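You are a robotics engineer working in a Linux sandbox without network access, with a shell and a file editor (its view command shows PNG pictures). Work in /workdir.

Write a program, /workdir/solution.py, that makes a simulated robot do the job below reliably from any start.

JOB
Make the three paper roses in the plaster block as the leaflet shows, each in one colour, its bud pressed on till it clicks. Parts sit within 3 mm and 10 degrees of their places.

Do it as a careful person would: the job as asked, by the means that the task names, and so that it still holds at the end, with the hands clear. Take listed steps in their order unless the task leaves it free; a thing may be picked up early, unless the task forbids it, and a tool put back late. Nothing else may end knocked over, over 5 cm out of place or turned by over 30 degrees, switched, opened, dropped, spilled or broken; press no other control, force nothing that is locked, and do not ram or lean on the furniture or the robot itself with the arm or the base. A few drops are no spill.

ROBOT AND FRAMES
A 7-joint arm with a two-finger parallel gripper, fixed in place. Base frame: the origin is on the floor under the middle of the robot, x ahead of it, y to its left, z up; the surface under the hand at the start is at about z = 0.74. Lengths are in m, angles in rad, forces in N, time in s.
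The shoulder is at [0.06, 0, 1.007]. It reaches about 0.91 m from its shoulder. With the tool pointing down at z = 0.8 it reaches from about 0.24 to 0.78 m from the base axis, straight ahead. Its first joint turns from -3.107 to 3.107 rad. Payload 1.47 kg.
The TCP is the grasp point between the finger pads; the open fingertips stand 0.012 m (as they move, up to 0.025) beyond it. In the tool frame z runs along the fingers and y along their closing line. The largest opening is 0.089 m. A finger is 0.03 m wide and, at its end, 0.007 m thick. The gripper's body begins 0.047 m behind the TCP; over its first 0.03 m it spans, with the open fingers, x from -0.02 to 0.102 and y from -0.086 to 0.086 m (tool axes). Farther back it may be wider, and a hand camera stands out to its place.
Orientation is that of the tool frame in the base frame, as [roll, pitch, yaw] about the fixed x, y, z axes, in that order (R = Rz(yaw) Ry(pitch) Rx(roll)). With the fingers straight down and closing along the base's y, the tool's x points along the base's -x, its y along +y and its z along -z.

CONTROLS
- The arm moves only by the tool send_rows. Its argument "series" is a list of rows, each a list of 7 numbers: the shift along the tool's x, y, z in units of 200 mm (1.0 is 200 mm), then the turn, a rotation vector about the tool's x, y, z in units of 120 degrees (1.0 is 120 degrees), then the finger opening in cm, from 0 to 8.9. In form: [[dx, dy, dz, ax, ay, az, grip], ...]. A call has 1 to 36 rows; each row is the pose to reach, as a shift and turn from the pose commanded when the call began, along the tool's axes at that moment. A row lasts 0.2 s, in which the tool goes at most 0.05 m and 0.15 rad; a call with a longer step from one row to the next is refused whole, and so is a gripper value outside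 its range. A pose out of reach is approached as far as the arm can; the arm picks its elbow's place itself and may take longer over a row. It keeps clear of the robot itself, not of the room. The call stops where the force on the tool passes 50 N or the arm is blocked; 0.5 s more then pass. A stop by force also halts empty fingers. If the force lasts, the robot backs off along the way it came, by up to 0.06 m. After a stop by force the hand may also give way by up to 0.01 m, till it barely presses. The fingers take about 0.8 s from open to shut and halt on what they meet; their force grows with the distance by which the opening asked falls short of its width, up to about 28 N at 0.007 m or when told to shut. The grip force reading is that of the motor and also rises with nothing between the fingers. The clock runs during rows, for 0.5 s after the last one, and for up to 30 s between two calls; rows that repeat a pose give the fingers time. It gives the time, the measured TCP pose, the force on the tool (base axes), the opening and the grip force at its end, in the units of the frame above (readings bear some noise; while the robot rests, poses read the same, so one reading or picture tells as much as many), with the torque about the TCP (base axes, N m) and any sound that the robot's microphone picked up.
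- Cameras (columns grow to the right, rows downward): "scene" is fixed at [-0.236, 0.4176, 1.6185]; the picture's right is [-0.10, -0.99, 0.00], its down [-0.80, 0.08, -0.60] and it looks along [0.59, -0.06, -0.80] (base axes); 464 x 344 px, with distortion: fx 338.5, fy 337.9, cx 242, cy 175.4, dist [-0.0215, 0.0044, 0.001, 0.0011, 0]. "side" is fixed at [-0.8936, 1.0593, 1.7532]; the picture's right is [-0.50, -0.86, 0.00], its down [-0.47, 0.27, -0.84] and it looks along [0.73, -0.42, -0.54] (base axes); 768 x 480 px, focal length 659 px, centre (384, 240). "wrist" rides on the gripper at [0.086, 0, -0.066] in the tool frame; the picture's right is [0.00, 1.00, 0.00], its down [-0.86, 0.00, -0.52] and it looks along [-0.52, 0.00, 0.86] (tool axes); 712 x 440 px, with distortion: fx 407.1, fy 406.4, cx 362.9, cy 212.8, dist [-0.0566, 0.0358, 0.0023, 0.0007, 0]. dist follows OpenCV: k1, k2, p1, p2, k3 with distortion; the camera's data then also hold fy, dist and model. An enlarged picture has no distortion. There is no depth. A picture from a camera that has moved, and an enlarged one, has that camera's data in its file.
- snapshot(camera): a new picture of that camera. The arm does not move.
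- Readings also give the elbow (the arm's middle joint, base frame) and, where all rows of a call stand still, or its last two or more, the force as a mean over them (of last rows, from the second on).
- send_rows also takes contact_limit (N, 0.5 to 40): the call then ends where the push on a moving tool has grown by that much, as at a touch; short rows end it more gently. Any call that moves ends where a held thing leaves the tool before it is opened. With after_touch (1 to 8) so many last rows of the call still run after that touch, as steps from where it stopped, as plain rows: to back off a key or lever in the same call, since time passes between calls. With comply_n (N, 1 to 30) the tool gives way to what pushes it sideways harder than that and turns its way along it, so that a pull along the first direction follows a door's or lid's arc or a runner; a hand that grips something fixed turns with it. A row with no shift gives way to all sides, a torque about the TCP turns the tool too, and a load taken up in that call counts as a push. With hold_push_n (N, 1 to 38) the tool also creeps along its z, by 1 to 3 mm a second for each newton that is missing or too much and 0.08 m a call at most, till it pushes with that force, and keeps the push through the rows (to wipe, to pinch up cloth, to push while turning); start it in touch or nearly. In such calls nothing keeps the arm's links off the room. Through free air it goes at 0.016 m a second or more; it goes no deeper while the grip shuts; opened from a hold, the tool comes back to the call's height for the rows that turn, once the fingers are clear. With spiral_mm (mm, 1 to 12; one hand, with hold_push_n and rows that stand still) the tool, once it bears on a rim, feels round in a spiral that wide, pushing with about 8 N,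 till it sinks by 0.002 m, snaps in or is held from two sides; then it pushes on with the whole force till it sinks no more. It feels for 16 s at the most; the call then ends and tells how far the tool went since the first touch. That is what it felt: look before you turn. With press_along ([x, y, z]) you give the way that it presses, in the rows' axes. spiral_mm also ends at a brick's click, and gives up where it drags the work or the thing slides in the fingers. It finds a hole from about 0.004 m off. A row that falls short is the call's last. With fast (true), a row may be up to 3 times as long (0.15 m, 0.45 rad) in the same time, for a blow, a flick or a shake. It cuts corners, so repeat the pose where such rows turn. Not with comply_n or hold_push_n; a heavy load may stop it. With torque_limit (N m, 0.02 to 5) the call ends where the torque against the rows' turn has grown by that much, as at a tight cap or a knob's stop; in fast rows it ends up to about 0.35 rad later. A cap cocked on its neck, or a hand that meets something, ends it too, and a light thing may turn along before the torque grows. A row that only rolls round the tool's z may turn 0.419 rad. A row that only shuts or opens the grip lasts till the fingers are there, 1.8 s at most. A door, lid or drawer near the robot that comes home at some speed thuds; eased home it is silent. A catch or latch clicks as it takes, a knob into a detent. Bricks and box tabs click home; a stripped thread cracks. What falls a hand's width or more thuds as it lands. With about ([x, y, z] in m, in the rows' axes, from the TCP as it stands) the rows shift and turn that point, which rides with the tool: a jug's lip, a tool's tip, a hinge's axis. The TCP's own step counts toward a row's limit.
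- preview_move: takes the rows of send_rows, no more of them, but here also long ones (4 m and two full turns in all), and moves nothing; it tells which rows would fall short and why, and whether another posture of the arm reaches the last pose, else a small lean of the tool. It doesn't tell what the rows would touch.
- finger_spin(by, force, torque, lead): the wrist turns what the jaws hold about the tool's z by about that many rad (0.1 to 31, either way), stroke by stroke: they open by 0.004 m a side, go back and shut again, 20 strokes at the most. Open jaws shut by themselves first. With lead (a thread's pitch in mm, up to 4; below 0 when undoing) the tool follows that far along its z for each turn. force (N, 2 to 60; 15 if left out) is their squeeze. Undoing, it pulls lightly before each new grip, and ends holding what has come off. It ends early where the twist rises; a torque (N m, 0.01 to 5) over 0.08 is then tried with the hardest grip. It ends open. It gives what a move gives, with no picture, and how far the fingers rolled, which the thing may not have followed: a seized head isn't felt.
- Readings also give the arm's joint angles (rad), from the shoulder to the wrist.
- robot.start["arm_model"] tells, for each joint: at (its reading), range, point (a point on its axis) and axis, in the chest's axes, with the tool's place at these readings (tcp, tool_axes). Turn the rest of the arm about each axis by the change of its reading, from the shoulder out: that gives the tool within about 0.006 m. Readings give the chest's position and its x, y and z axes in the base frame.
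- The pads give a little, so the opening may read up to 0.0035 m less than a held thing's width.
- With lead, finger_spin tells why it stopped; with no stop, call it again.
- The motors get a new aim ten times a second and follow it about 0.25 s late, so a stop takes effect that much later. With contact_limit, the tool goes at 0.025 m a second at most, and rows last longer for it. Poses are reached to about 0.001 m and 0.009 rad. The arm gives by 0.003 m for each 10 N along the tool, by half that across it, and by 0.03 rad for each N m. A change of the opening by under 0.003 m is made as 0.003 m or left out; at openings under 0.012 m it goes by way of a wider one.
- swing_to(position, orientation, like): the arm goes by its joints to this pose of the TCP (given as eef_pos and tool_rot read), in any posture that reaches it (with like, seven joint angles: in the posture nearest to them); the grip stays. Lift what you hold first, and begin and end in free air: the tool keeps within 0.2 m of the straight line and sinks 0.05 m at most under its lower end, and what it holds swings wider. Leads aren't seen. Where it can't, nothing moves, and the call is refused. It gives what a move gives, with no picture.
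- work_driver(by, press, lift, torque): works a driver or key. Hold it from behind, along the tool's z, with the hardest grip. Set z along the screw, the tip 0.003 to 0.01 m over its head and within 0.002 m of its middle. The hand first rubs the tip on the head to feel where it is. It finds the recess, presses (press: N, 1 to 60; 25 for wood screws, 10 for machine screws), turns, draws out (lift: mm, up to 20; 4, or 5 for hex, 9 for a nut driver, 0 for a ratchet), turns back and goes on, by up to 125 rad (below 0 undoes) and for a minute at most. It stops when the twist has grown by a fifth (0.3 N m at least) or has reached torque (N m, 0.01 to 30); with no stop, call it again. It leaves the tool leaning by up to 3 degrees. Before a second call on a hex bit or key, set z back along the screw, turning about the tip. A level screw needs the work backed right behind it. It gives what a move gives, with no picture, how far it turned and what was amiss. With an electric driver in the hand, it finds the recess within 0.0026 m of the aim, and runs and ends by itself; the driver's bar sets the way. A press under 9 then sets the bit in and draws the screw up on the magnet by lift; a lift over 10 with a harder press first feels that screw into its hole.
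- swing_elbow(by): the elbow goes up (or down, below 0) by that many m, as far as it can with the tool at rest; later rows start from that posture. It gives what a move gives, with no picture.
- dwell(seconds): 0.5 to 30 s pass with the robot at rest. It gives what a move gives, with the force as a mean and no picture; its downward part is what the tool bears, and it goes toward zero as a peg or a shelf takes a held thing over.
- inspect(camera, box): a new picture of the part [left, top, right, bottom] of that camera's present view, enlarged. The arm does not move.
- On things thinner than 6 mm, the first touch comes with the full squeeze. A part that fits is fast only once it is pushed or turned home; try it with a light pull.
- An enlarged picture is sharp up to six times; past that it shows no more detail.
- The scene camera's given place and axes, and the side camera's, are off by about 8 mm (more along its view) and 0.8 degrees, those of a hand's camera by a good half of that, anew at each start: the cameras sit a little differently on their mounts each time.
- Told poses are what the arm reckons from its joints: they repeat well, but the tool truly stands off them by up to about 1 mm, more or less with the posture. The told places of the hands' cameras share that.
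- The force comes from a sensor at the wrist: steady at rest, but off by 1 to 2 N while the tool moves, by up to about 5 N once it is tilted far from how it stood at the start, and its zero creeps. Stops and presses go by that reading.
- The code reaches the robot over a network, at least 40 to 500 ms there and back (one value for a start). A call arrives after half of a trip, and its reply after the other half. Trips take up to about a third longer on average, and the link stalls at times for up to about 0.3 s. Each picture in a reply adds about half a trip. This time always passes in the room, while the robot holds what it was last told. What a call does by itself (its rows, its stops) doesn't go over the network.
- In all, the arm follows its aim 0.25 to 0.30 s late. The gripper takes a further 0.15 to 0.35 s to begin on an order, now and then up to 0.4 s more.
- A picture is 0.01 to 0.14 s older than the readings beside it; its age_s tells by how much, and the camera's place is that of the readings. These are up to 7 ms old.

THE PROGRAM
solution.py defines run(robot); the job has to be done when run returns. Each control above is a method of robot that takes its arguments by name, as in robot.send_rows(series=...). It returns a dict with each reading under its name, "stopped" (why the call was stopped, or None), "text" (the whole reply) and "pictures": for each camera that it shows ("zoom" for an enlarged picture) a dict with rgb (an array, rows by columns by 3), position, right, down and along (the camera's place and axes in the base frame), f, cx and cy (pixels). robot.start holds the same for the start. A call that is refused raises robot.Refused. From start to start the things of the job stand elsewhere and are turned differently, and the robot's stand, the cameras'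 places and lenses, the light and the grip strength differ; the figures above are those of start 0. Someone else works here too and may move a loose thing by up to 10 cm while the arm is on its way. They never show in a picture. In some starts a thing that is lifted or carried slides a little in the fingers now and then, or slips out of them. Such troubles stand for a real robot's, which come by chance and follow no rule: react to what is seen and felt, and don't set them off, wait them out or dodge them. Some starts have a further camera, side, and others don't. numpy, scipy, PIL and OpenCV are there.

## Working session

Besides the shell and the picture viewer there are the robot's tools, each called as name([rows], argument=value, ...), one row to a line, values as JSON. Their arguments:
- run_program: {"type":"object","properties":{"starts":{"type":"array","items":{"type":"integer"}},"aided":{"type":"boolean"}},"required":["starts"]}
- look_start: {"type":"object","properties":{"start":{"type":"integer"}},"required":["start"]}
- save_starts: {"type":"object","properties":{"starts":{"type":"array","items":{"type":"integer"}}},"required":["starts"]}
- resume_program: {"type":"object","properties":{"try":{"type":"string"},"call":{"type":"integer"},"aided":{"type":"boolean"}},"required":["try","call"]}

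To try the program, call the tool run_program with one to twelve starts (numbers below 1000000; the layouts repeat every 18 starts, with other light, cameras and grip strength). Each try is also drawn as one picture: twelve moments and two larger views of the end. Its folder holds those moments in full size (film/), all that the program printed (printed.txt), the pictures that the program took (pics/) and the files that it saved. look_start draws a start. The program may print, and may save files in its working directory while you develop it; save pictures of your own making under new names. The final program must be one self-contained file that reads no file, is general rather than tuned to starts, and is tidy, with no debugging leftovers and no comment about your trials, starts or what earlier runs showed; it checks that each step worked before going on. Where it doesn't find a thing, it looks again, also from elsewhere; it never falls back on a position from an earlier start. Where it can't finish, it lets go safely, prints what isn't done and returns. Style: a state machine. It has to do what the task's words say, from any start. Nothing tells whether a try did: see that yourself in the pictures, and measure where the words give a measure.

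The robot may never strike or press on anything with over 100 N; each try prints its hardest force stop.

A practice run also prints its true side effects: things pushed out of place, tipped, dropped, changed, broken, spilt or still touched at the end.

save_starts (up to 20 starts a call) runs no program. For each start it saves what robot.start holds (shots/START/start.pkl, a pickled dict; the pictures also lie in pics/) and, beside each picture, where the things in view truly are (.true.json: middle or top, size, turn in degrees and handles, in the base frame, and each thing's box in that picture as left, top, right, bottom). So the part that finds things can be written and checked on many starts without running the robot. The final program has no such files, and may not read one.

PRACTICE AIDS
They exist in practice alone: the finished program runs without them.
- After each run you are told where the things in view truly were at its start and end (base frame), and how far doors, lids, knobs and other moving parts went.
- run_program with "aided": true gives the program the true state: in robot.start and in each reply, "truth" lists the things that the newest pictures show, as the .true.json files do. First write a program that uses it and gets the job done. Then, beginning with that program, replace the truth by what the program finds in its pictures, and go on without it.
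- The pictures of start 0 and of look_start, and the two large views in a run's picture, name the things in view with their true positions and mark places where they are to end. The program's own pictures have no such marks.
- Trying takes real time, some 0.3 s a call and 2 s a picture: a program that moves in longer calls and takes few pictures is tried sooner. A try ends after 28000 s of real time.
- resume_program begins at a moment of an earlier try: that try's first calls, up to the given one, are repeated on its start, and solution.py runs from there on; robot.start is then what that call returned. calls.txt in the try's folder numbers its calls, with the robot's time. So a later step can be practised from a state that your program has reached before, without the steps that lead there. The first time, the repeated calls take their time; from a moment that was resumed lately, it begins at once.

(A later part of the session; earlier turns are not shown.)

```bash
cd /workdir; python3 - <<'E'
import glob,re
for d in sorted(glob.glob('runs/052_start*'))+sorted(glob.glob('runs/049_start*')):
    rows=[l.split() for l in open(d+'/calls.txt') if l.strip()]
    names=[r[-1] for r in rows]
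    groups=[];cur=0;st=None
    for i,n in enumerate(names):
        if n=='snapshot':
            if cur==0: st=i+1
            cur+=1
        elif n=='inspect':
            if cur: groups.append((st,cur))
            cur=0
    if cur: groups.append((st,cur))
    print(d,len(rows),rows[-1][1],[g for g in groups if g[1]>=10], 'small',sum(1 for g in groups if g[1]<10))
E
sed -n 1900,2266p solution.py
```

```text
runs/052_start84 749 1060.4 [(4, 24), (124, 17)] small 0
runs/052_start85 1013 1642.2 [(4, 24), (279, 17), (427, 17), (520, 17)] small 0
runs/052_start86 891 1301.2 [(4, 24), (494, 17)] small 0
runs/052_start87 752 1011.3 [(4, 24)] small 0
runs/052_start88 731 1002.4 [(4, 24)] small 0
runs/052_start89 826 1303.0 [(4, 24), (536, 17)] small 0
runs/052_start90 920 1326.5 [(4, 24), (355, 17), (512, 17), (799, 17)] small 0
runs/052_start91 752 1085.2 [(4, 24)] small 0
runs/052_start92 1042 1803.5 [(4, 24)] small 0
runs/052_start93 810 1210.7 [(4, 24)] small 0
runs/052_start94 842 1229.8 [(4, 24), (406, 17), (453, 17)] small 0
runs/052_start95 731 1070.8 [(4, 24)] small 0
runs/049_start72 896 1342.7 [(4, 24), (106, 17), (489, 17), (618, 17)] small 0
runs/049_start73 854 1310.3 [(4, 24), (131, 17), (563, 17)] small 0
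runs/049_start74 901 1295.1 [(4, 24)] small 0
runs/049_start75 795 1164.2 [(4, 24), (257, 17)] small 0
runs/049_start76 780 1301.8 [(4, 24)] small 0
runs/049_start77 727 1017.8 [(4, 24)] small 0
runs/049_start78 1049 1516.5 [(4, 24), (442, 17), (484, 17), (594, 17)] small 0
runs/049_start79 830 1313.2 [(4, 24), (492, 17)] small 0
runs/049_start80 840 1320.5 [(4, 24), (333, 17)] small 0
runs/049_start81 859 1281.0 [(4, 24)] small 0
runs/049_start82 761 1081.7 [(4, 24), (550, 17)] small 0
runs/049_start83 746 1103.4 [(4, 24), (534, 17)] small 0
        shape, colour, pose = self.rose[-1]
        point = pose((STEM.height - 15) * Z if shape is STEM else shape.middle)
        peeks = self.pilot.peeks(self.arm.aim.shifted(-30 * Z), point, 10) if self.arm.aim.distance(pose) < 220 else []
        self.views = [self.pilot.picture(tool, point, 40) for tool in peeks]
        found = self.views and seek(shape, colour, self.views, pose, [3, 3, 3, 0.1, 0.1, 0.3])
        if not (found and self.seated(found)):
            self.views = self.pilot.look_at(pose(shape.middle), shape.radius + 25, 14 * DEG * (shape is STEM))
            around = pose(shape.middle) + lattice(4, (-32, 32), (-32, 32), (-12, 36))
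            found = self.views and (recognise_standing(self.views, pose.p) if shape is STEM else
                                    recognise(shape, colour, self.views, around))
        if found and self.seated(found):
            self.rose[-1] = Part(shape, colour, self.seats()[0])
            top = COLLAR * Z if shape is STEM else shape.middle
            self.shift_rose((found.pose(top) - pose(top)) * [1, 1, 0])
            return self.press if shape is BUD else self.advance
        self.rose.pop()
        if not found or found.support < 0.5 or len(self.tried) > TRIES:
            raise Setback("the part is not on its place")
        self.part = Part(shape, colour, found.pose.shifted(np.clip(pose.p[2] - found.pose.p[2], 0, 3) * Z))
        return self.grasp

    def press(self):
        """Pushes the bud with the shut fingertips till it clicks, steering against the arm's sideways give."""
        arm, pose = self.arm, self.rose[-1].pose
        arm.set_grip(0)
        top = self.go_over(pose(BUD.height * Z), arm.kin.azimuth(pose.p))
        if arm.feel(top.shifted(-4 * Z), 1, 3) or arm.aim.p[2] > top.p[2] + 7:
            raise Setback("the bud is not on its spike")
        touch, rest, way = arm.pose, arm.force[2], [arm.aim]
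        while not arm.clicked and arm.force[2] - rest < 33 and len(way) < 18:
            arm.feel(arm.aim.shifted(0.7 * (touch.p - arm.pose.p) * [1, 1, 0] - 2 * Z), 0.7, 36)
            way.append(arm.aim)
        arm.follow([(pose, 2) for pose in way[::-1]] + [(way[0].shifted(3 * Z), 1.5), (way[0].shifted(40 * Z), 15)])
        if not arm.clicked:
            raise Setback("the bud does not click")
        return self.advance

    def review(self):
        """Measures how a finished rose stands in its hole; the bud leans out a quarter more than the large ring."""
        shape, colour, pose = self.rose[2]
        views = self.pilot.look_at(pose(shape.middle), 42)
        found = views and seek(shape, colour, views, pose, [3, 3, 1, 0.02, 0.02, 0.05], self.rose[3:])
        if not found or found.support < 0.4:
            raise Setback("the rose is not as it was left")
        offset = 1.25 * (found.pose(shape.height * Z) - self.hole()) * [1, 1, 0]
        self.shift_rose((self.hole() + offset - self.rose[-1].pose.p) * [1, 1, 0])
        if np.linalg.norm(offset) < 2 + 0.02 * self.nudges:
            return self.advance
        self.trouble = "a rose does not stay upright"
        return self.straighten if self.nudges < NUDGES else self.give_up

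    def straighten(self):
        """Brings a leaning rose upright by nearly shutting the fingers round its bud, allowing for the last miss.

        This may shake the other roses, so they are checked again afterwards.
        """
        arm, bud = self.arm, self.rose[-1].pose
        by, beyond = (self.hole() - bud.p) * [1, 1, 0], 0 * Z
        for last in self.tried[-1:]:
            change = 0.8 / (1 + len(self.tried)) * (by @ last.R[:, 1]) * last.R[:, 1]
            beyond = (last.p - self.hole() + change) * [1, 1, 0]
            beyond = unit(beyond) * min(np.linalg.norm(beyond), 3)
        self.nudges += 1
        self.steps += [step for step in STEPS if not step.shape and step not in self.steps]
        arm.set_grip(36)
        top = self.go_over(bud(BUD.height * Z) + by + beyond, np.arctan2(by[0], -by[1]))
        self.tried.append(top)
        if not arm.feel(top.shifted(-7.5 * Z), 1.5, 3):
            raise Setback("the fingers met something beside the bud")
        arm.set_grip(16.2)
        arm.set_grip(30)
        self.pilot.slide(top.shifted(40 * Z), 12)
        self.shift_rose(by)
        return self.review

    def twist(self):
        """Turns back a rose that has been knocked round, by the tip of its spike or by its bud."""
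        arm, (shape, _, pose), angle = self.arm, self.rose[-1], self.twist_angle()
        width, point = (15, pose(BUD.height * Z)) if shape is BUD else (4, self.rose[0].pose(STEM.height * Z))
        self.repairs += 1
        arm.set_grip(width + 9)
        top = self.go_over(point, arm.kin.azimuth(point) - angle / 2)
        arm.feel(top.shifted(-8 * Z), 1.5, 3)
        arm.pinch(width)
        self.pilot.slide(Pose(arm.aim.p, turn(Z * angle) @ arm.aim.R))
        self.let_go(Z)
        return self.survey

    def go_back(self):
        """Lays the part down and takes up the step of the rose's top part again, which has been knocked."""
        shape, colour, _ = self.rose[-1]
        self.repairs += 1
        self.set_down()
        self.steps.insert(0, Step(shape, colour, self.step.rose))
        return self.survey

    def set_down(self):
        """Lays the part on a free place, to be taken anew; opens wide, since a lost one may be caught in the hand."""
        arm, (shape, colour, _), held = self.arm, self.step, self.held
        if not arm.pinches:
            self.held = None
        way = resting_way(self.pilot, shape, held)
        if way is None:
            raise Setback("there is no place to lay the part down")
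        self.pilot.travel(way.tool.shifted(40 * Z))
        arm.feel(way.tool.shifted(-2 * Z), 2, 2.5)
        middle = (arm.pose * held)(shape.middle)
        arm.set_grip(max(arm.opening, WIDTHS.get(shape, 0)) + RELEASE + 2)
        self.let_go(Z)
        arm.set_grip(OPEN)
        self.bench.spots.append(Spot(colour, middle, SPOT_RADIUS[shape], False))
        self.searched = []
        if len(self.tried) > TRIES:
            raise Setback("no grasp lets the part be fitted")
        return self.survey if self.setbacks else self.begin

    def recover(self):
        """Gets the hand clear. A part that is still held well is tried again; else the bench is mapped anew."""
        arm = self.arm
        if not self.pilot:
            return self.survey
        if not self.held:
            self.let_go(-arm.aim.axis)
            return self.survey
        offset = (arm.pose * self.held).p - self.mouth()
        arm.move(arm.aim.shifted(np.clip(35 - offset[2], 1, 80) * Z), 10, rest=1)
        if not arm.pinches and np.linalg.norm(offset[:2]) < 30:
            self.assume_seated()
        if not arm.pinches and self.step.shape is STEM:
            self.let_go(Z)
            return self.survey
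        if isinstance(self.trouble, Slip) or not arm.pinches or self.setbacks % 3 == 0:
            return self.set_down
        self.measure_held()
        return self.align

    def finish(self):
        print("The three roses are made.")

    def give_up(self):
        """Lays down what the hand holds, draws it off and tells what is left."""
        if self.held:
            with suppress(Exception):
                self.set_down()
        with suppress(Exception):
            self.let_go(Z)
        left = [f"{shape.name if shape else 'check'} of the {list(ROSES.values())[rose]} rose"
                for shape, _, rose in self.steps]
        print(f"Stopped because {self.trouble}. Not done: {', '.join(left)}.")

    # ------------------------------------------------------------ what the states share

    def candidates(self):
        """The spots that may be the step's part, the likeliest and least searched first.

        After setbacks, the roses' heads and the block's top under them are searched as well.
        """
        bench, (shape, colour, _) = self.bench, self.step

        def doubt(spot):
            size = 0 if spot.standing else abs(np.log(spot.radius / SPOT_RADIUS[shape])) + 0.5 * (shape is STEM)
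            looks = sum(np.linalg.norm(spot.middle - old) < 20 for old in self.searched)
            return size + 0.4 * looks + max(0.0, -bench.on_mat(spot.middle) - 100) / 300

        spots = [spot for spot in bench.spots if spot.colour == colour and spot.standing <= (shape is STEM)]
        spots = [spot for spot in sorted(spots, key=doubt) if doubt(spot) < 1 + 0.5 * self.setbacks][:4]
        if shape is not STEM and self.setbacks and self.setbacks % 2 == 0:
            height = STEM.height - HOLE_DEPTH if colour != GREEN and self.setbacks % 4 else 12
            spots += [Spot(colour, bench.block([x, 0, height]), 0, False) for x in range(-100, 101, 40)]
        return spots

    def identify(self, spot):
        """The pose of the step's part if the views show it at or near a spot."""
        shape, colour, _ = self.step
        mosaic, table = local_mosaic(self.views, spot.middle, shape.field, 1.0), self.bench.table
        if shape is STEM:
            fits = find_standing_stems(mosaic, table)
            fits = fits or [recognise_lying(self.views, *find_green_line(mosaic, table)[1:])]
            found = min(fits, key=lambda found: np.linalg.norm(found.pose(STEM.middle) - spot.middle))
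            return found.pose if min(found.support, found.detail) > 0.5 else None
        low = 4, 110 if self.bench.off_block(spot.middle) < 40 else 32
        heights = low if spot.middle[2] < table + 115 else (115, 180)
        middles = [*spot.middle[:2], table] + lattice(4, (-32, 32), (-32, 32), heights)
        found = recognise(shape, colour, self.views, middles)
        right = found.support > 0.55 and colour_share(shape, colour, self.views, found.pose) > 0.6
        return found.pose if right else None

    def hole(self):
        return self.bench.block(HOLES[self.step.rose] * X)

    def seats(self):
        """The poses, all alike, that the step's part is to end in."""
        shape, block = self.step.shape, self.bench.block
        if shape is STEM:
            return [Pose(self.hole() - HOLE_DEPTH * Z, block.R)]
        level = LAYERS.index(shape)
        spins = np.arange(0, 360, 15) if shape is BUD else np.arange(0, 360, 60) + 30 * (level % 2)
        return [Pose(self.rose[0].pose((COLLAR + level * Bowl.HUB) * Z), block.R @ turn(Z * spin * DEG))
                for spin in spins]

    def assume_seated(self):
        """Puts the step's part on its seat in the map, where it will be checked next."""
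        shape, colour, _ = self.step
        self.rose[:] = [part for part in self.rose if part.shape is not shape] + [Part(shape, colour, self.seats()[0])]

    def seated(self, found):
        """Whether a fit shows the step's part on its seat."""
        seat = min(self.seats(), key=found.pose.angle)
        if self.step.shape is BUD:
            return (found.support > 0.6 and abs(found.pose.axis[2]) > 0.97
                    and np.linalg.norm(found.pose(BUD.middle) - seat(BUD.middle)) < 8)
        return (found.support > 0.5 and found.pose.angle(seat) < (8.5 if self.setbacks else 6) * DEG
                and found.pose.p[2] - seat.p[2] < 2.5 and found.pose.distance(seat) < 7)

    def twist_angle(self):
        return wrap(self.bench.block.spin - self.rose[0].pose.spin)

    def needs_twist(self):
        """Whether the rose stands turned and can be turned back; the small ring keeps the fingers from the spike."""
        return (bool(self.rose) and self.rose[-1].shape is not SMALL and self.repairs < REPAIRS
                and abs(self.twist_angle()) > 6 * DEG)

    def mouth(self):
        """Where the part first meets its place: at the hole's rim or the spike's tip."""
        return self.hole() if self.step.shape is STEM else self.rose[0].pose(STEM.height * Z)

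    def over(self, height):
        """The part's pose for fitting, so far over the mouth."""
        return Pose(self.mouth() + height * Z, self.placing.pose.R)

    def choose_grasp(self):
        """The best grasp for taking and fitting, with the opening to come with; None if there is none left.

        If need be, it is one that only moves the part, or one that nudges loose parts.
        """
        shape, _, pose = self.part
        known, fitting = self.bench.obstacles(self.part), {(): 12}
        usual = list(wedge_grasps()) if shape is CALYX and pose.tilt > 160 * DEG else GRASPS[shape]
        for loose, makeshift in itertools.product((True, False), (False,) if shape is STEM else (False, True)):
            obstacles = np.r_[known, self.bench.clutter(self.views, self.part, loose)]
            best = np.inf, None, None
            grasps = makeshift_grasps(shape) if makeshift else usual
            for cost, grasp, opening in picks(self.bench, obstacles, self.part, grasps):
                tool = pose * grasp.pose
                repeats = sum(tool.distance(old) < 30 and tool.angle(old) < 25 * DEG for old in self.tried)
                cost += 4 * repeats
                if repeats < 4 and cost + fitting.get(grasp.family, 0) < best[0] and all(
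                        self.pilot.reaches(known, tool.shifted(by)) for by in (0 * Z, -45 * tool.axis, 55 * Z)):
                    if grasp.family not in fitting:
                        ways = self.placings(grasp.pose.inverse(), grasp.width)
                        fitting[grasp.family] = min([way.cost for way in ways] + [12])
                    best = min(best, (cost + fitting[grasp.family], grasp, opening), key=lambda entry: entry[0])
            if best[1]:
                break
        return best[1:]

    def close_on(self, tool, grasp):
        """Takes the open fingers round the part and shuts them."""
        arm = self.arm
        self.pilot.slide(tool.shifted(-25 * tool.axis), 20)
        if not arm.feel(tool, 3, 4) and arm.aim.distance(tool) > 2:
            self.tried += [tool] * 2
            raise Setback("the fingers met something on the way to the part")
        arm.pinch(grasp.width)
        if not arm.pinches or arm.opening > max(grasp.size, grasp.width) + 3:
            raise Setback("the fingers did not close on the part")

    def placings(self, held, width):
        """The ways to fit the part; a stem that is held from the side may first be stood in turned wrongly."""
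        obstacles, seats = self.bench.obstacles(), self.seats()
        ways = placings(self.pilot, obstacles, seats, held, width)
        if self.step.shape is STEM and self.part.pose.tilt > 30 * DEG:
            seats = [seats[0] * Pose(0 * Z, turn(Z * spin * DEG)) for spin in range(15, 360, 15)]
            ways += [way._replace(cost=way.cost + 3) for way in placings(self.pilot, obstacles, seats, held, width)]
        return ways

    def adjust_placing(self):
        """Keeps to the chosen way of fitting, with the latest measures."""
        tool, ways = self.placing.tool, self.placings(self.held, self.arm.opening)
        self.placing = min(ways, key=lambda way: way.tool.angle(tool), default=None)
        if self.placing is None or self.placing.tool.angle(tool) > 25 * DEG:
            raise Setback("the part has shifted in the fingers")

    def carry(self, held):
        self.held = held
        self.pilot.load = held and held(self.step.shape.skin)

    def let_go(self, away):
        """Opens the fingers a little, if they hold something, and draws the hand off."""
        if self.arm.pinches:
            self.arm.set_grip(self.arm.opening + RELEASE + 2)
        self.carry(None)
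        clear = self.arm.aim.shifted(20 * away)
        self.arm.follow([(clear, 7), (clear.shifted(30 * Z), 15)], rest=1)

    def go_over(self, point, side):
        """Goes over a point, fingers down and closing about across a heading; gives the pose with the tips at it."""
        obstacles = self.bench.obstacles()
        for change in np.array([0, 180, 25, -155, -25, 155, 50, -130, -50, 130, 90, -90]) * DEG:
            tool = Pose(point + finger_reach(self.arm.opening) * Z, hand_axes(side + change))
            if self.pilot.roomy(obstacles, tool.shifted(14 * Z), 6):
                self.pilot.travel(tool.shifted(14 * Z))
                return tool
        raise Setback("the bud can't be reached from above")

    def check_held(self):
        if not self.arm.pinches:
            raise Slip("the part has slipped out")

    def measure_held(self):
        """Fits the part as it sits in the fingers; gives the picture."""
        shape = self.step.shape
        self.check_held()
        pose = self.arm.pose * self.held
        view = self.eye.close(pose(shape.middle), max(shape.radius + 8, 28))
        found = recognise_held(shape, view, pose, self.arm.opening)
        if found.support < 0.5:
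            raise Slip("the part is not in the fingers as it should be")
        self.carry(view.tool.inverse() * found.pose)
        return view

    def measure_block(self, views):
        block = self.bench.block
        found = fit(BLOCK, None, views, block, CLOSE, Prior(block, np.eye(3), [2, 2, 0.7, 1e-4, 1e-4, 0.005]))
        if found.detail < 0.4:
            raise Setback("the hole is not where it was")
        self.bench.move_block(found.pose)

    def measure_rose(self, views):
        """Finds the rose by its top part. False if that has to be seen to first."""
        shape, colour, pose = self.rose[-1]
        found = seek(shape, colour, views, pose, [3, 3, 1, 0.03, 0.03, 0.1])
        if self.repairs < REPAIRS and (found.support < 0.5 or found.pose.angle(pose) > 7 * DEG):
            return False
        if found.support < 0.4:
            raise Setback("the rose is not as it was left")
        point = COLLAR * Z if shape is STEM else 0 * Z
        self.shift_rose(found.pose(point) - pose(point))
        return True

    def measure_spike(self, views):
        """Finds the spike's tip; once the part has touched it, its height is known."""
        if self.touched:
            self.shift_rose((self.touched - self.mouth()[2]) * Z)
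        spread = [1.2, 1.2, 0.2 if self.touched else 0.7, 0.005, 0.005, 1e-3]
        found = seek(SPIKE, None, views, self.rose[0].pose, spread, self.rose[1:])
        if found.support > 0.5:
            self.shift_rose(found.pose(STEM.height * Z) - self.mouth())

    def shift_rose(self, by):
        self.rose[:] = [part._replace(pose=part.pose.shifted(by)) for part in self.rose]

    def bring(self, pose, tolerance=3.0):
        """Brings the held part over to a pose; where the joints stick short of it, comes from the other side."""
        goal, aim = pose * self.held.inverse(), self.arm.aim
        level = max(aim.p[2], goal.p[2])
        self.pilot.follow([(Pose([*aim.p[:2], level], aim.R), 10), (Pose([*goal.p[:2], level], goal.R), 20),
                           (goal, 12)])
        for _ in range(4):
            miss = (pose.p - (self.arm.pose * self.held).p) * [1, 1, 0]
            if np.linalg.norm(miss) < tolerance:
                break
            self.pilot.follow([(goal.shifted(3 * unit(miss)), 3)] * 2 + [(goal, 1.5)])


def run(robot):
    Job(robot).run()
```

```bash
cd /workdir; ls runs/052_start84 ; ls runs/052_start84/pics | grep png | sed -n 1,60p | tr '\n' ' '; echo; for s in "84 124" "85 279" "85 427" "85 520" "86 494" "89 536" "90 355" "90 512" "90 799" "94 406" "94 453"; do set -- $s; echo "== $1 $2: $(sed -n "$(($2-24)),$(($2))p" runs/052_start$1/calls.txt | awk '{printf "%s:%s ", $1, substr($NF,1,5)}')"; done; sed -n 1690,1900p solution.py
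```

```text
calls.txt
film
film.png
pics
printed.txt
solution.py
000_scene.png 000_side.png 000_wrist.png 005_wrist.png 007_wrist.png 009_wrist.png 012_wrist.png 014_wrist.png 016_wrist.png 019_wrist.png 021_wrist.png 023_wrist.png 026_wrist.png 028_wrist.png 030_wrist.png 033_wrist.png 035_wrist.png 037_wrist.png 040_wrist.png 042_wrist.png 046_wrist.png 048_wrist.png 051_wrist.png 053_wrist.png 055_wrist.png 058_wrist.png 060_wrist.png 064_zoom.png 066_zoom.png 073_zoom.png 079_zoom.png 088_zoom.png 090_zoom.png 092_zoom.png 101_zoom.png 103_zoom.png 107_zoom.png 109_zoom.png 115_zoom.png 121_zoom.png 126_zoom.png 128_zoom.png 130_zoom.png 139_zoom.png 142_zoom.png 148_wrist.png 150_wrist.png 152_wrist.png 154_wrist.png 156_wrist.png 158_wrist.png 161_wrist.png 163_wrist.png 165_wrist.png 167_wrist.png 169_wrist.png 171_wrist.png 174_wrist.png 176_wrist.png 178_wrist.png 
== 84 124: 100:send_ 101:inspe 102:send_ 103:swing 104:send_ 105:inspe 106:send_ 107:inspe 108:send_ 109:inspe 110:send_ 111:send_ 112:send_ 113:send_ 114:send_ 115:send_ 116:send_ 117:inspe 118:send_ 119:inspe 120:send_ 121:swing 122:swing 123:send_ 124:snaps 
== 85 279: 255:send_ 256:send_ 257:inspe 258:send_ 259:send_ 260:send_ 261:send_ 262:inspe 263:send_ 264:swing 265:send_ 266:swing 267:swing 268:swing 269:send_ 270:send_ 271:send_ 272:send_ 273:send_ 274:send_ 275:swing 276:swing 277:swing 278:send_ 279:snaps 
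== 85 427: 403:send_ 404:inspe 405:send_ 406:inspe 407:send_ 408:send_ 409:inspe 410:send_ 411:send_ 412:send_ 413:send_ 414:send_ 415:send_ 416:swing 417:swing 418:send_ 419:send_ 420:send_ 421:send_ 422:send_ 423:send_ 424:swing 425:swing 426:send_ 427:snaps 
== 85 520: 496:inspe 497:send_ 498:inspe 499:send_ 500:swing 501:send_ 502:inspe 503:send_ 504:send_ 505:send_ 506:send_ 507:send_ 508:swing 509:swing 510:send_ 511:send_ 512:send_ 513:send_ 514:send_ 515:send_ 516:swing 517:swing 518:swing 519:send_ 520:snaps 
== 86 494: 470:send_ 471:send_ 472:send_ 473:inspe 474:send_ 475:inspe 476:swing 477:swing 478:inspe 479:send_ 480:inspe 481:send_ 482:send_ 483:inspe 484:send_ 485:send_ 486:send_ 487:send_ 488:send_ 489:send_ 490:send_ 491:swing 492:swing 493:send_ 494:snaps 
== 89 536: 512:send_ 513:send_ 514:send_ 515:send_ 516:send_ 517:send_ 518:send_ 519:inspe 520:send_ 521:inspe 522:swing 523:swing 524:inspe 525:send_ 526:inspe 527:send_ 528:swing 529:swing 530:send_ 531:inspe 532:send_ 533:swing 534:swing 535:send_ 536:snaps 
== 90 355: 331:send_ 332:inspe 333:send_ 334:send_ 335:send_ 336:send_ 337:send_ 338:send_ 339:inspe 340:send_ 341:inspe 342:swing 343:swing 344:swing 345:inspe 346:send_ 347:inspe 348:send_ 349:send_ 350:inspe 351:send_ 352:swing 353:swing 354:send_ 355:snaps 
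== 90 512: 488:send_ 489:swing 490:send_ 491:inspe 492:send_ 493:inspe 494:send_ 495:inspe 496:send_ 497:inspe 498:swing 499:swing 500:swing 501:send_ 502:send_ 503:send_ 504:send_ 505:send_ 506:send_ 507:send_ 508:swing 509:swing 510:swing 511:send_ 512:snaps 
== 90 799: 775:send_ 776:inspe 777:send_ 778:inspe 779:send_ 780:swing 781:swing 782:swing 783:send_ 784:inspe 785:send_ 786:send_ 787:send_ 788:send_ 789:send_ 790:send_ 791:send_ 792:send_ 793:send_ 794:send_ 795:send_ 796:swing 797:swing 798:send_ 799:snaps 
== 94 406: 382:inspe 383:send_ 384:swing 385:send_ 386:inspe 387:send_ 388:send_ 389:send_ 390:send_ 391:inspe 392:send_ 393:swing 394:send_ 395:swing 396:swing 397:send_ 398:send_ 399:send_ 400:send_ 401:send_ 402:send_ 403:swing 404:swing 405:send_ 406:snaps 
== 94 453: 429:send_ 430:snaps 431:send_ 432:snaps 433:send_ 434:snaps 435:send_ 436:snaps 437:send_ 438:snaps 439:swing 440:swing 441:inspe 442:send_ 443:inspe 444:send_ 445:send_ 446:inspe 447:send_ 448:send_ 449:swing 450:swing 451:swing 452:send_ 453:snaps 
    """

    def __init__(self, robot):
        self.arm = Arm(robot)
        self.eye = Eye(self.arm)
        self.bench = self.pilot = None
        self.steps = list(STEPS)
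        self.setbacks = self.repairs = self.nudges = self.misses = 0
        self.tried, self.searched = [], []
        self.part = self.views = self.held = self.placing = self.touched = self.trouble = None

    def run(self):
        state = self.survey
        while state:
            try:
                state = state()
            except Exception as trouble:
                self.trouble = trouble
                self.setbacks += 1
                state = self.recover if self.setbacks <= TRIES else self.give_up

    @property
    def step(self):
        return self.steps[0]

    @property
    def rose(self):
        return self.bench.roses[self.step.rose]

    # ------------------------------------------------------------ states

    def survey(self):
        """Pictures of the whole bench from an arc round the robot, another one after each setback."""
        arm, kin = self.arm, self.arm.kin
        radius, shift = ((530, 0), (560, 6), (500, 3))[self.setbacks % 3]
        sights = np.array([(side, 23) for side in range(-78, 105, 13)] + [(104, 35), (104, 47)]) - (shift, 0)
        poses = [self.eye.facing([*kin.shoulder[:2], TABLE + 454] + radius * heading(side),
                                 hand_axes(side + 90 * DEG, pitch), 0) for side, pitch in sights * DEG]
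        if self.pilot:
            self.pilot.travel(poses[0])
        else:
            arm.move(Pose([*arm.aim.p[:2], max(arm.aim.p[2], TABLE + 350)], arm.aim.R))
            if not any(arm.swing(poses[0], joints) for joints in kin.postures(poses[0])):
                raise Setback("the arm does not reach the place to look from")
        self.views = []
        for pose in poses:
            arm.move(pose, rest=1)
            self.views.append(self.eye.wide())
        if not self.pilot:
            return self.calibrate
        self.bench.follow_block(self.views)
        self.bench.follow_stems(self.views)
        self.bench.update(self.views)
        return self.begin

    def calibrate(self):
        """Finds the block, and with its holes the true mount of the camera."""
        self.eye.palette = Palette(self.views)
        block = find_block(self.views, TABLE + BLOCK_SIZE[2])
        if block is None:
            raise Setback("the block is not to be seen")
        bench = Bench(block)
        bench.update(self.views)
        pilot, out, views = Pilot(self.arm, self.eye, bench), self.arm.kin.azimuth(block.p), []
        for side, pitch, distance in ((90, 31, 300), (90, 0, 170), (45, 0, 230), (0, 10, 200), (-45, 0, 230),
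                                      (-90, 0, 170), (-90, 31, 300)):
            pose = self.eye.facing(block.p, hand_axes(out + side * DEG, pitch * DEG), distance)
            if pilot.roomy(bench.obstacles(), pose, pilot.MARGIN):
                pilot.travel(pose)
                views.append(self.eye.wide())
        for view in self.views:
            view.forget()
        block = calibrate(self.eye, self.views + views, block)
        if block is None:
            raise Setback("the block's holes are not to be seen")
        if block.R[:, 0] @ heading(out + 90 * DEG) > 0:
            block = block * Pose(0 * Z, turn(Z * np.pi))
        for view in self.views:
            view.forget()
        self.bench = Bench(block)
        self.bench.update(self.views)
        self.pilot = Pilot(self.arm, self.eye, self.bench)
        return self.begin

    def begin(self):
        """Takes up the present step."""
        if not self.steps:
            return self.finish
        if self.rose and self.rose[-1].shape is self.step.shape:
            return self.verify
        if self.needs_twist():
            return self.twist
        return self.locate if self.step.shape else self.review

    def advance(self):
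        self.steps.pop(0)
        self.setbacks, self.misses, self.tried, self.searched, self.touched = 0, 0, [], [], None
        return self.begin

    def locate(self):
        """Looks closely at the likely spots till the step's part is among them, at last at its seat."""
        shape, colour, _ = self.step
        for spot in self.candidates():
            self.views = self.pilot.look_at(spot.middle, *((78, 14 * DEG) if spot.standing else (shape.field, 0)))
            self.bench.blank(self.views, spot.middle[2])
            pose = self.views and self.identify(spot)
            if pose:
                self.bench.forget(spot, pose(shape.skin))
                self.part = Part(shape, colour, self.bench.settled(shape, pose))
                return self.grasp
            self.searched.append(spot.middle)
        if self.setbacks % 2 == 0:
            raise Setback("the part is not to be seen")
        self.assume_seated()
        return self.begin

    def grasp(self):
        """Takes the part, if possible with a grasp that also lets it be fitted."""
        arm, pilot, (shape, colour, pose) = self.arm, self.pilot, self.part
        grasp, opening = self.choose_grasp()
        if grasp is None:
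            return self.shove
        tool = pose * grasp.pose
        self.tried.append(tool)
        arm.set_grip(opening)
        pilot.travel(tool.shifted(-45 * tool.axis), self.part)
        view = self.eye.close(pose(SPIKE.middle if shape is STEM else shape.middle), 45)
        self.bench.blank([view], pose(shape.middle)[2])
        found = fit(shape, colour, [view], pose, CLOSE, Prior(pose, np.eye(3), [2, 2, 1, 0.03, 0.03, 0.05]))
        if found.support < 0.45:
            raise Setback("the part is no longer where it was")
        tool = tool.shifted(found.pose(grasp.pose.p) - tool.p)
        if grasp.size:
            self.close_on(tool, grasp)
        else:
            pilot.slide(tool.shifted(14 * Z), 20)
            arm.feel(tool.shifted(-3 * Z), 0.7, 5)
        self.carry(arm.pose.inverse() * found.pose)
        pilot.lift(shape is STEM and pose.tilt < 30 * DEG, self.part)
        if not grasp.family:
            return self.set_down
        self.measure_held()
        return self.align

    def shove(self):
        """Pushes a part that no grasp can get at into the open, with the shut fingertips."""
        arm, pilot = self.arm, self.pilot
        obstacles = np.r_[self.bench.obstacles(self.part), self.bench.clutter(self.views, self.part, False)]
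        tool, shift = shoving(pilot, obstacles, self.part, self.tried)
        self.tried.append(tool)
        arm.set_grip(0)
        pilot.travel(tool.shifted(-45 * tool.axis), self.part)
        arm.feel(tool, 3, 4)
        arm.feel(arm.aim.shifted(shift), 4, 6)
        raise Setback("the part lay out of the fingers' reach")

    def align(self):
        """Measures the target from beside its place and the held part over it, in the attitude for fitting."""
        shape = self.step.shape
        for self.placing in [] if self.needs_twist() else self.placings(self.held, self.arm.opening):
            peeks = self.pilot.peeks(self.over(0) * self.held.inverse(), self.mouth(), 7)
            if len(peeks) == 2:
                break
        else:
            return self.set_down
        views = [self.pilot.picture(pose, self.mouth() - (0 if shape is STEM else 15) * Z, 38) for pose in peeks]
        if shape is STEM:
            self.measure_block(views)
        elif not self.measure_rose(views):
            return self.go_back
        self.adjust_placing()
        self.bring(self.over(HOVER))
        view = self.measure_held()
        if shape is not STEM:
            self.measure_spike(views + [view.behind([view.tool(self.pilot.load)])])
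        self.adjust_placing()
        return self.insert

    def insert(self):
        """Lowers the part into or onto its place. Where it meets a rim, the next try goes beside."""
        arm, shape, pose = self.arm, self.step.shape, self.placing.pose
        aside = SEARCH[self.misses % len(SEARCH)] * (0.9 if shape is BUD else 1.3)
        over = self.over(3).shifted(aside)
        self.bring(over, 0.35 if shape is BUD else 0.5)
        arm.clicked = False
        arm.feel(arm.aim.shifted(-9 * Z), 1, 3 if shape is STEM else 5)
        self.check_held()
        sunk = over.p[2] - (arm.pose * self.held).p[2]
        if sunk < 7:
            self.misses += 1
            self.touched = self.mouth()[2] + 3 - sunk if abs(sunk - 3) < 2.5 else None
            self.pilot.slide(arm.aim.shifted(HOVER * Z), 6)
            if self.misses % 5 == 0:
                raise Setback("the part does not go into its place")
            return self.align
        arm.feel(Pose([*self.hole()[:2], pose.p[2]], pose.R) * self.held.inverse(), 2, 5)
        self.check_held()
        if (arm.pose * self.held).p[2] - pose.p[2] > 4:
            raise Setback("the part sticks on its way down")
        return self.release

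    def release(self):
        """Lets the part settle on its seat and draws the hand off."""
        self.shift_rose((self.hole() - self.rose[-1].pose.p) * [1, 1, 0] if self.rose else 0 * Z)
        self.rose.append(self.part._replace(pose=Pose(self.seats()[0].p, self.placing.pose.R)))
        self.let_go(Z)
        return self.press if self.step.shape is BUD else self.verify

    def verify(self):
        """Looks whether the part sits where it should; one that sits wrongly is taken again."""
        shape, colour, pose = self.rose[-1]
```

```bash
cd /workdir; python3 - <<'E'
import glob,os,cv2,numpy as np
cases=[(84,124),(85,279),(85,427),(85,520),(86,494),(89,536),(90,355),(90,512),(90,799),(94,406),(94,453)]
rows=[]
for s,c in cases:
    d=f'runs/052_start{s}'
    calls=[l.split() for l in open(d+'/calls.txt') if l.strip()]
    idx=[int(r[0]) for r in calls if r[-1] in('snapshot','inspect')]
    pics=sorted([p for p in glob.glob(d+'/pics/*.png') if not os.path.basename(p).startswith('000_')],key=lambda p:int(os.path.basename(p).split('_')[0]))
    assert len(idx)==len(pics),(len(idx),len(pics))
    k=idx.index(c)
    tiles=[]
    for j in range(k-5,k):
        im=cv2.resize(cv2.imread(pics[j]),(330,240))
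        cv2.putText(im,f'{s} call {idx[j]}',(4,18),0,0.6,(0,0,0),3);cv2.putText(im,f'{s} call {idx[j]}',(4,18),0,0.6,(255,255,255),1)
        tiles.append(im)
    rows.append(np.hstack(tiles))
cv2.imwrite('v/rec_a.png',np.vstack(rows[:6]));cv2.imwrite('v/rec_b.png',np.vstack(rows[6:]))
E
```

```text
(no output)
```

View /workdir/v/rec_a.png

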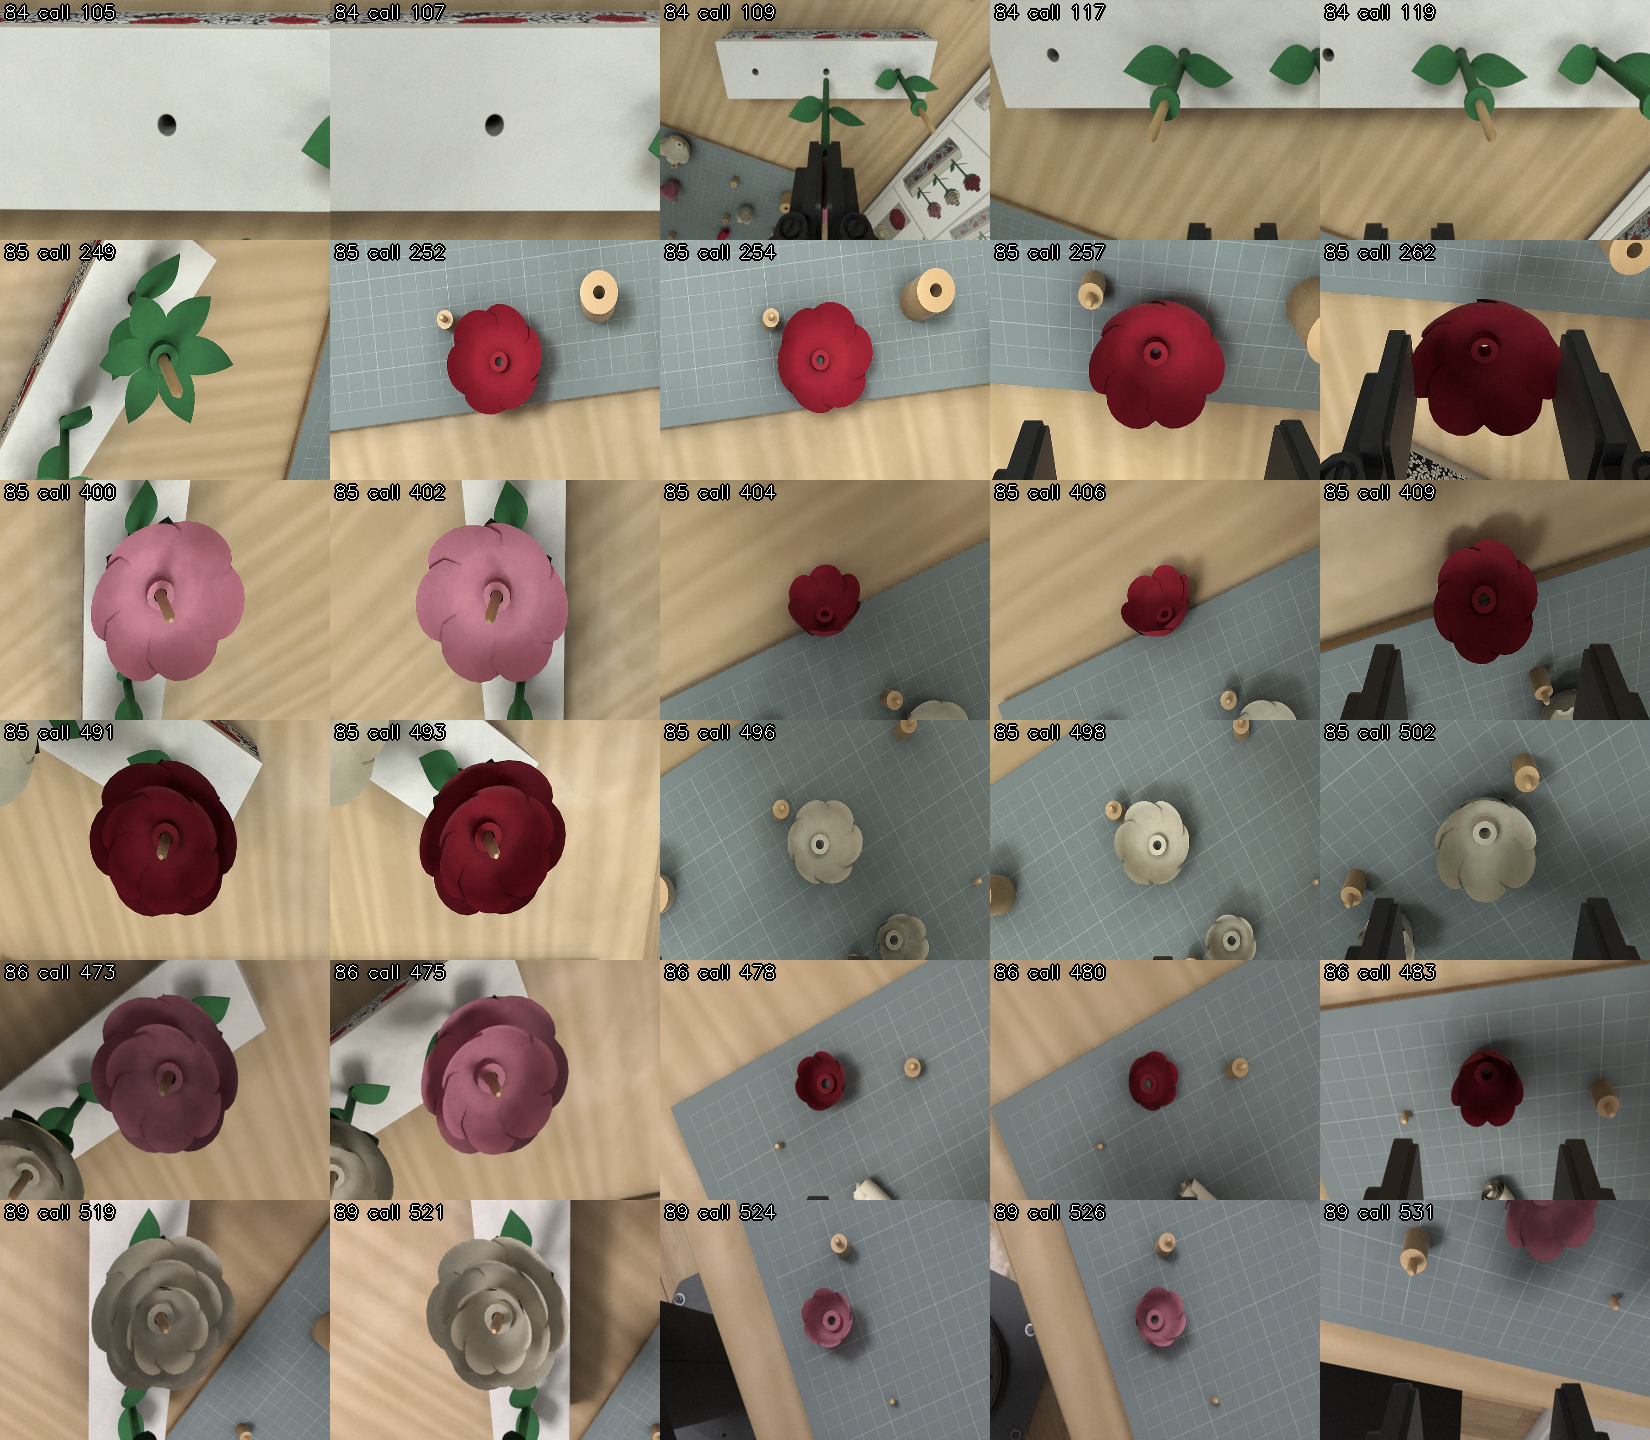

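View /workdir/v/rec_b.png

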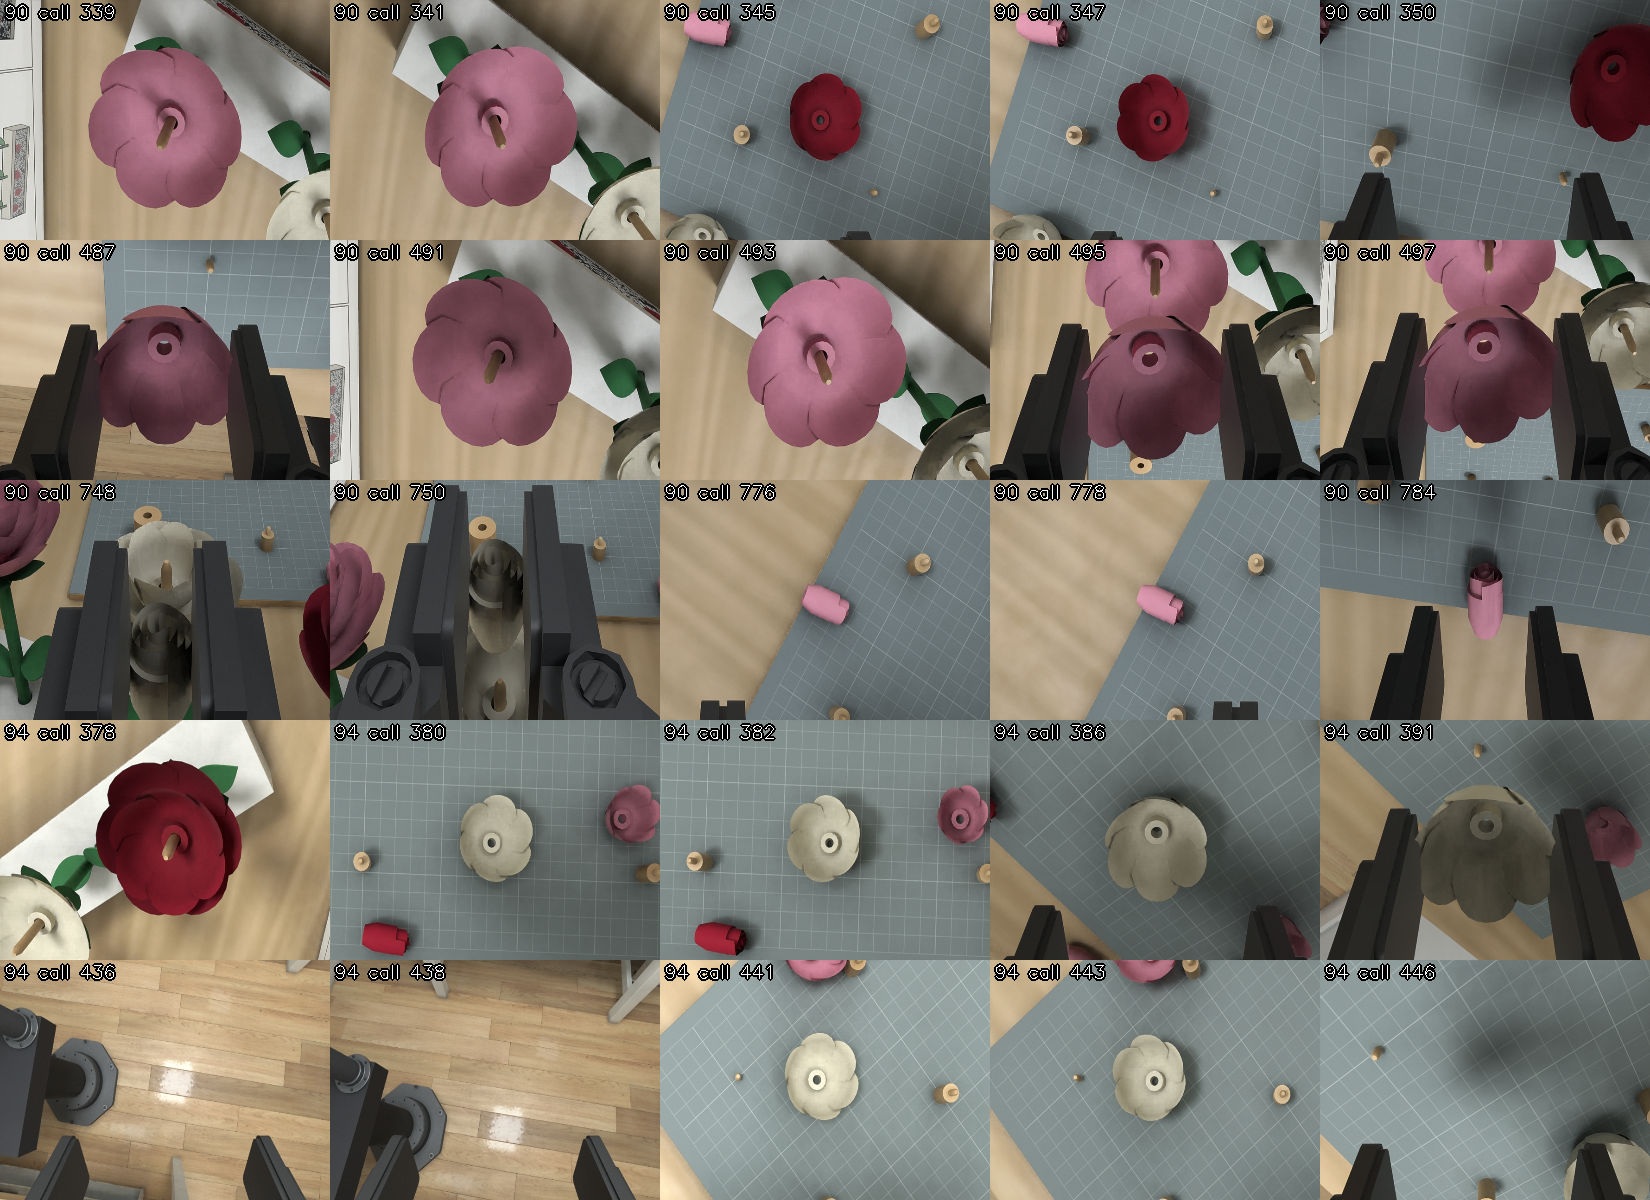

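```bash
cd /workdir; python3 - <<'E'
import glob,os,cv2,numpy as np
d='runs/052_start92'
pics=sorted(glob.glob(d+'/pics/*_zoom.png'),key=lambda p:int(os.path.basename(p).split('_')[0]))
print(len(pics))
tiles=[]
for p in pics:
    im=cv2.resize(cv2.imread(p),(96,72)); tiles.append(im)
while len(tiles)%18: tiles.append(np.zeros_like(tiles[0]))
cv2.imwrite('v/rec_92.png',np.vstack([np.hstack(tiles[i:i+18]) for i in range(0,len(tiles),18)]))
E
```

```text
233
```

View /workdir/v/rec_92.png

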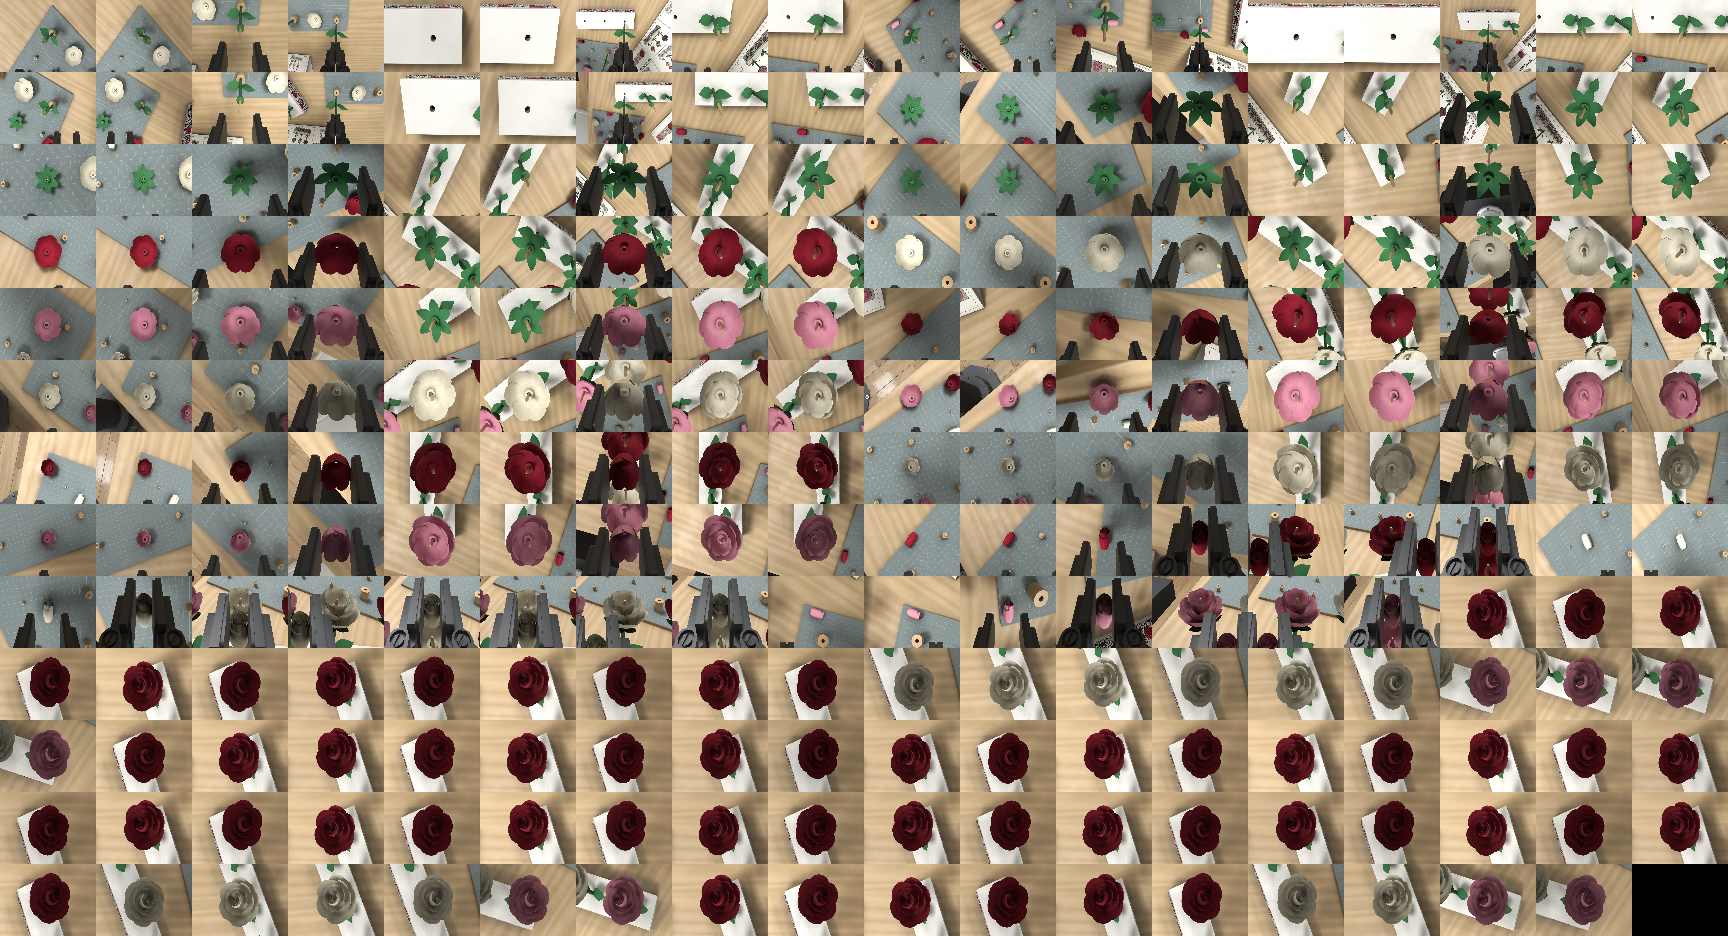

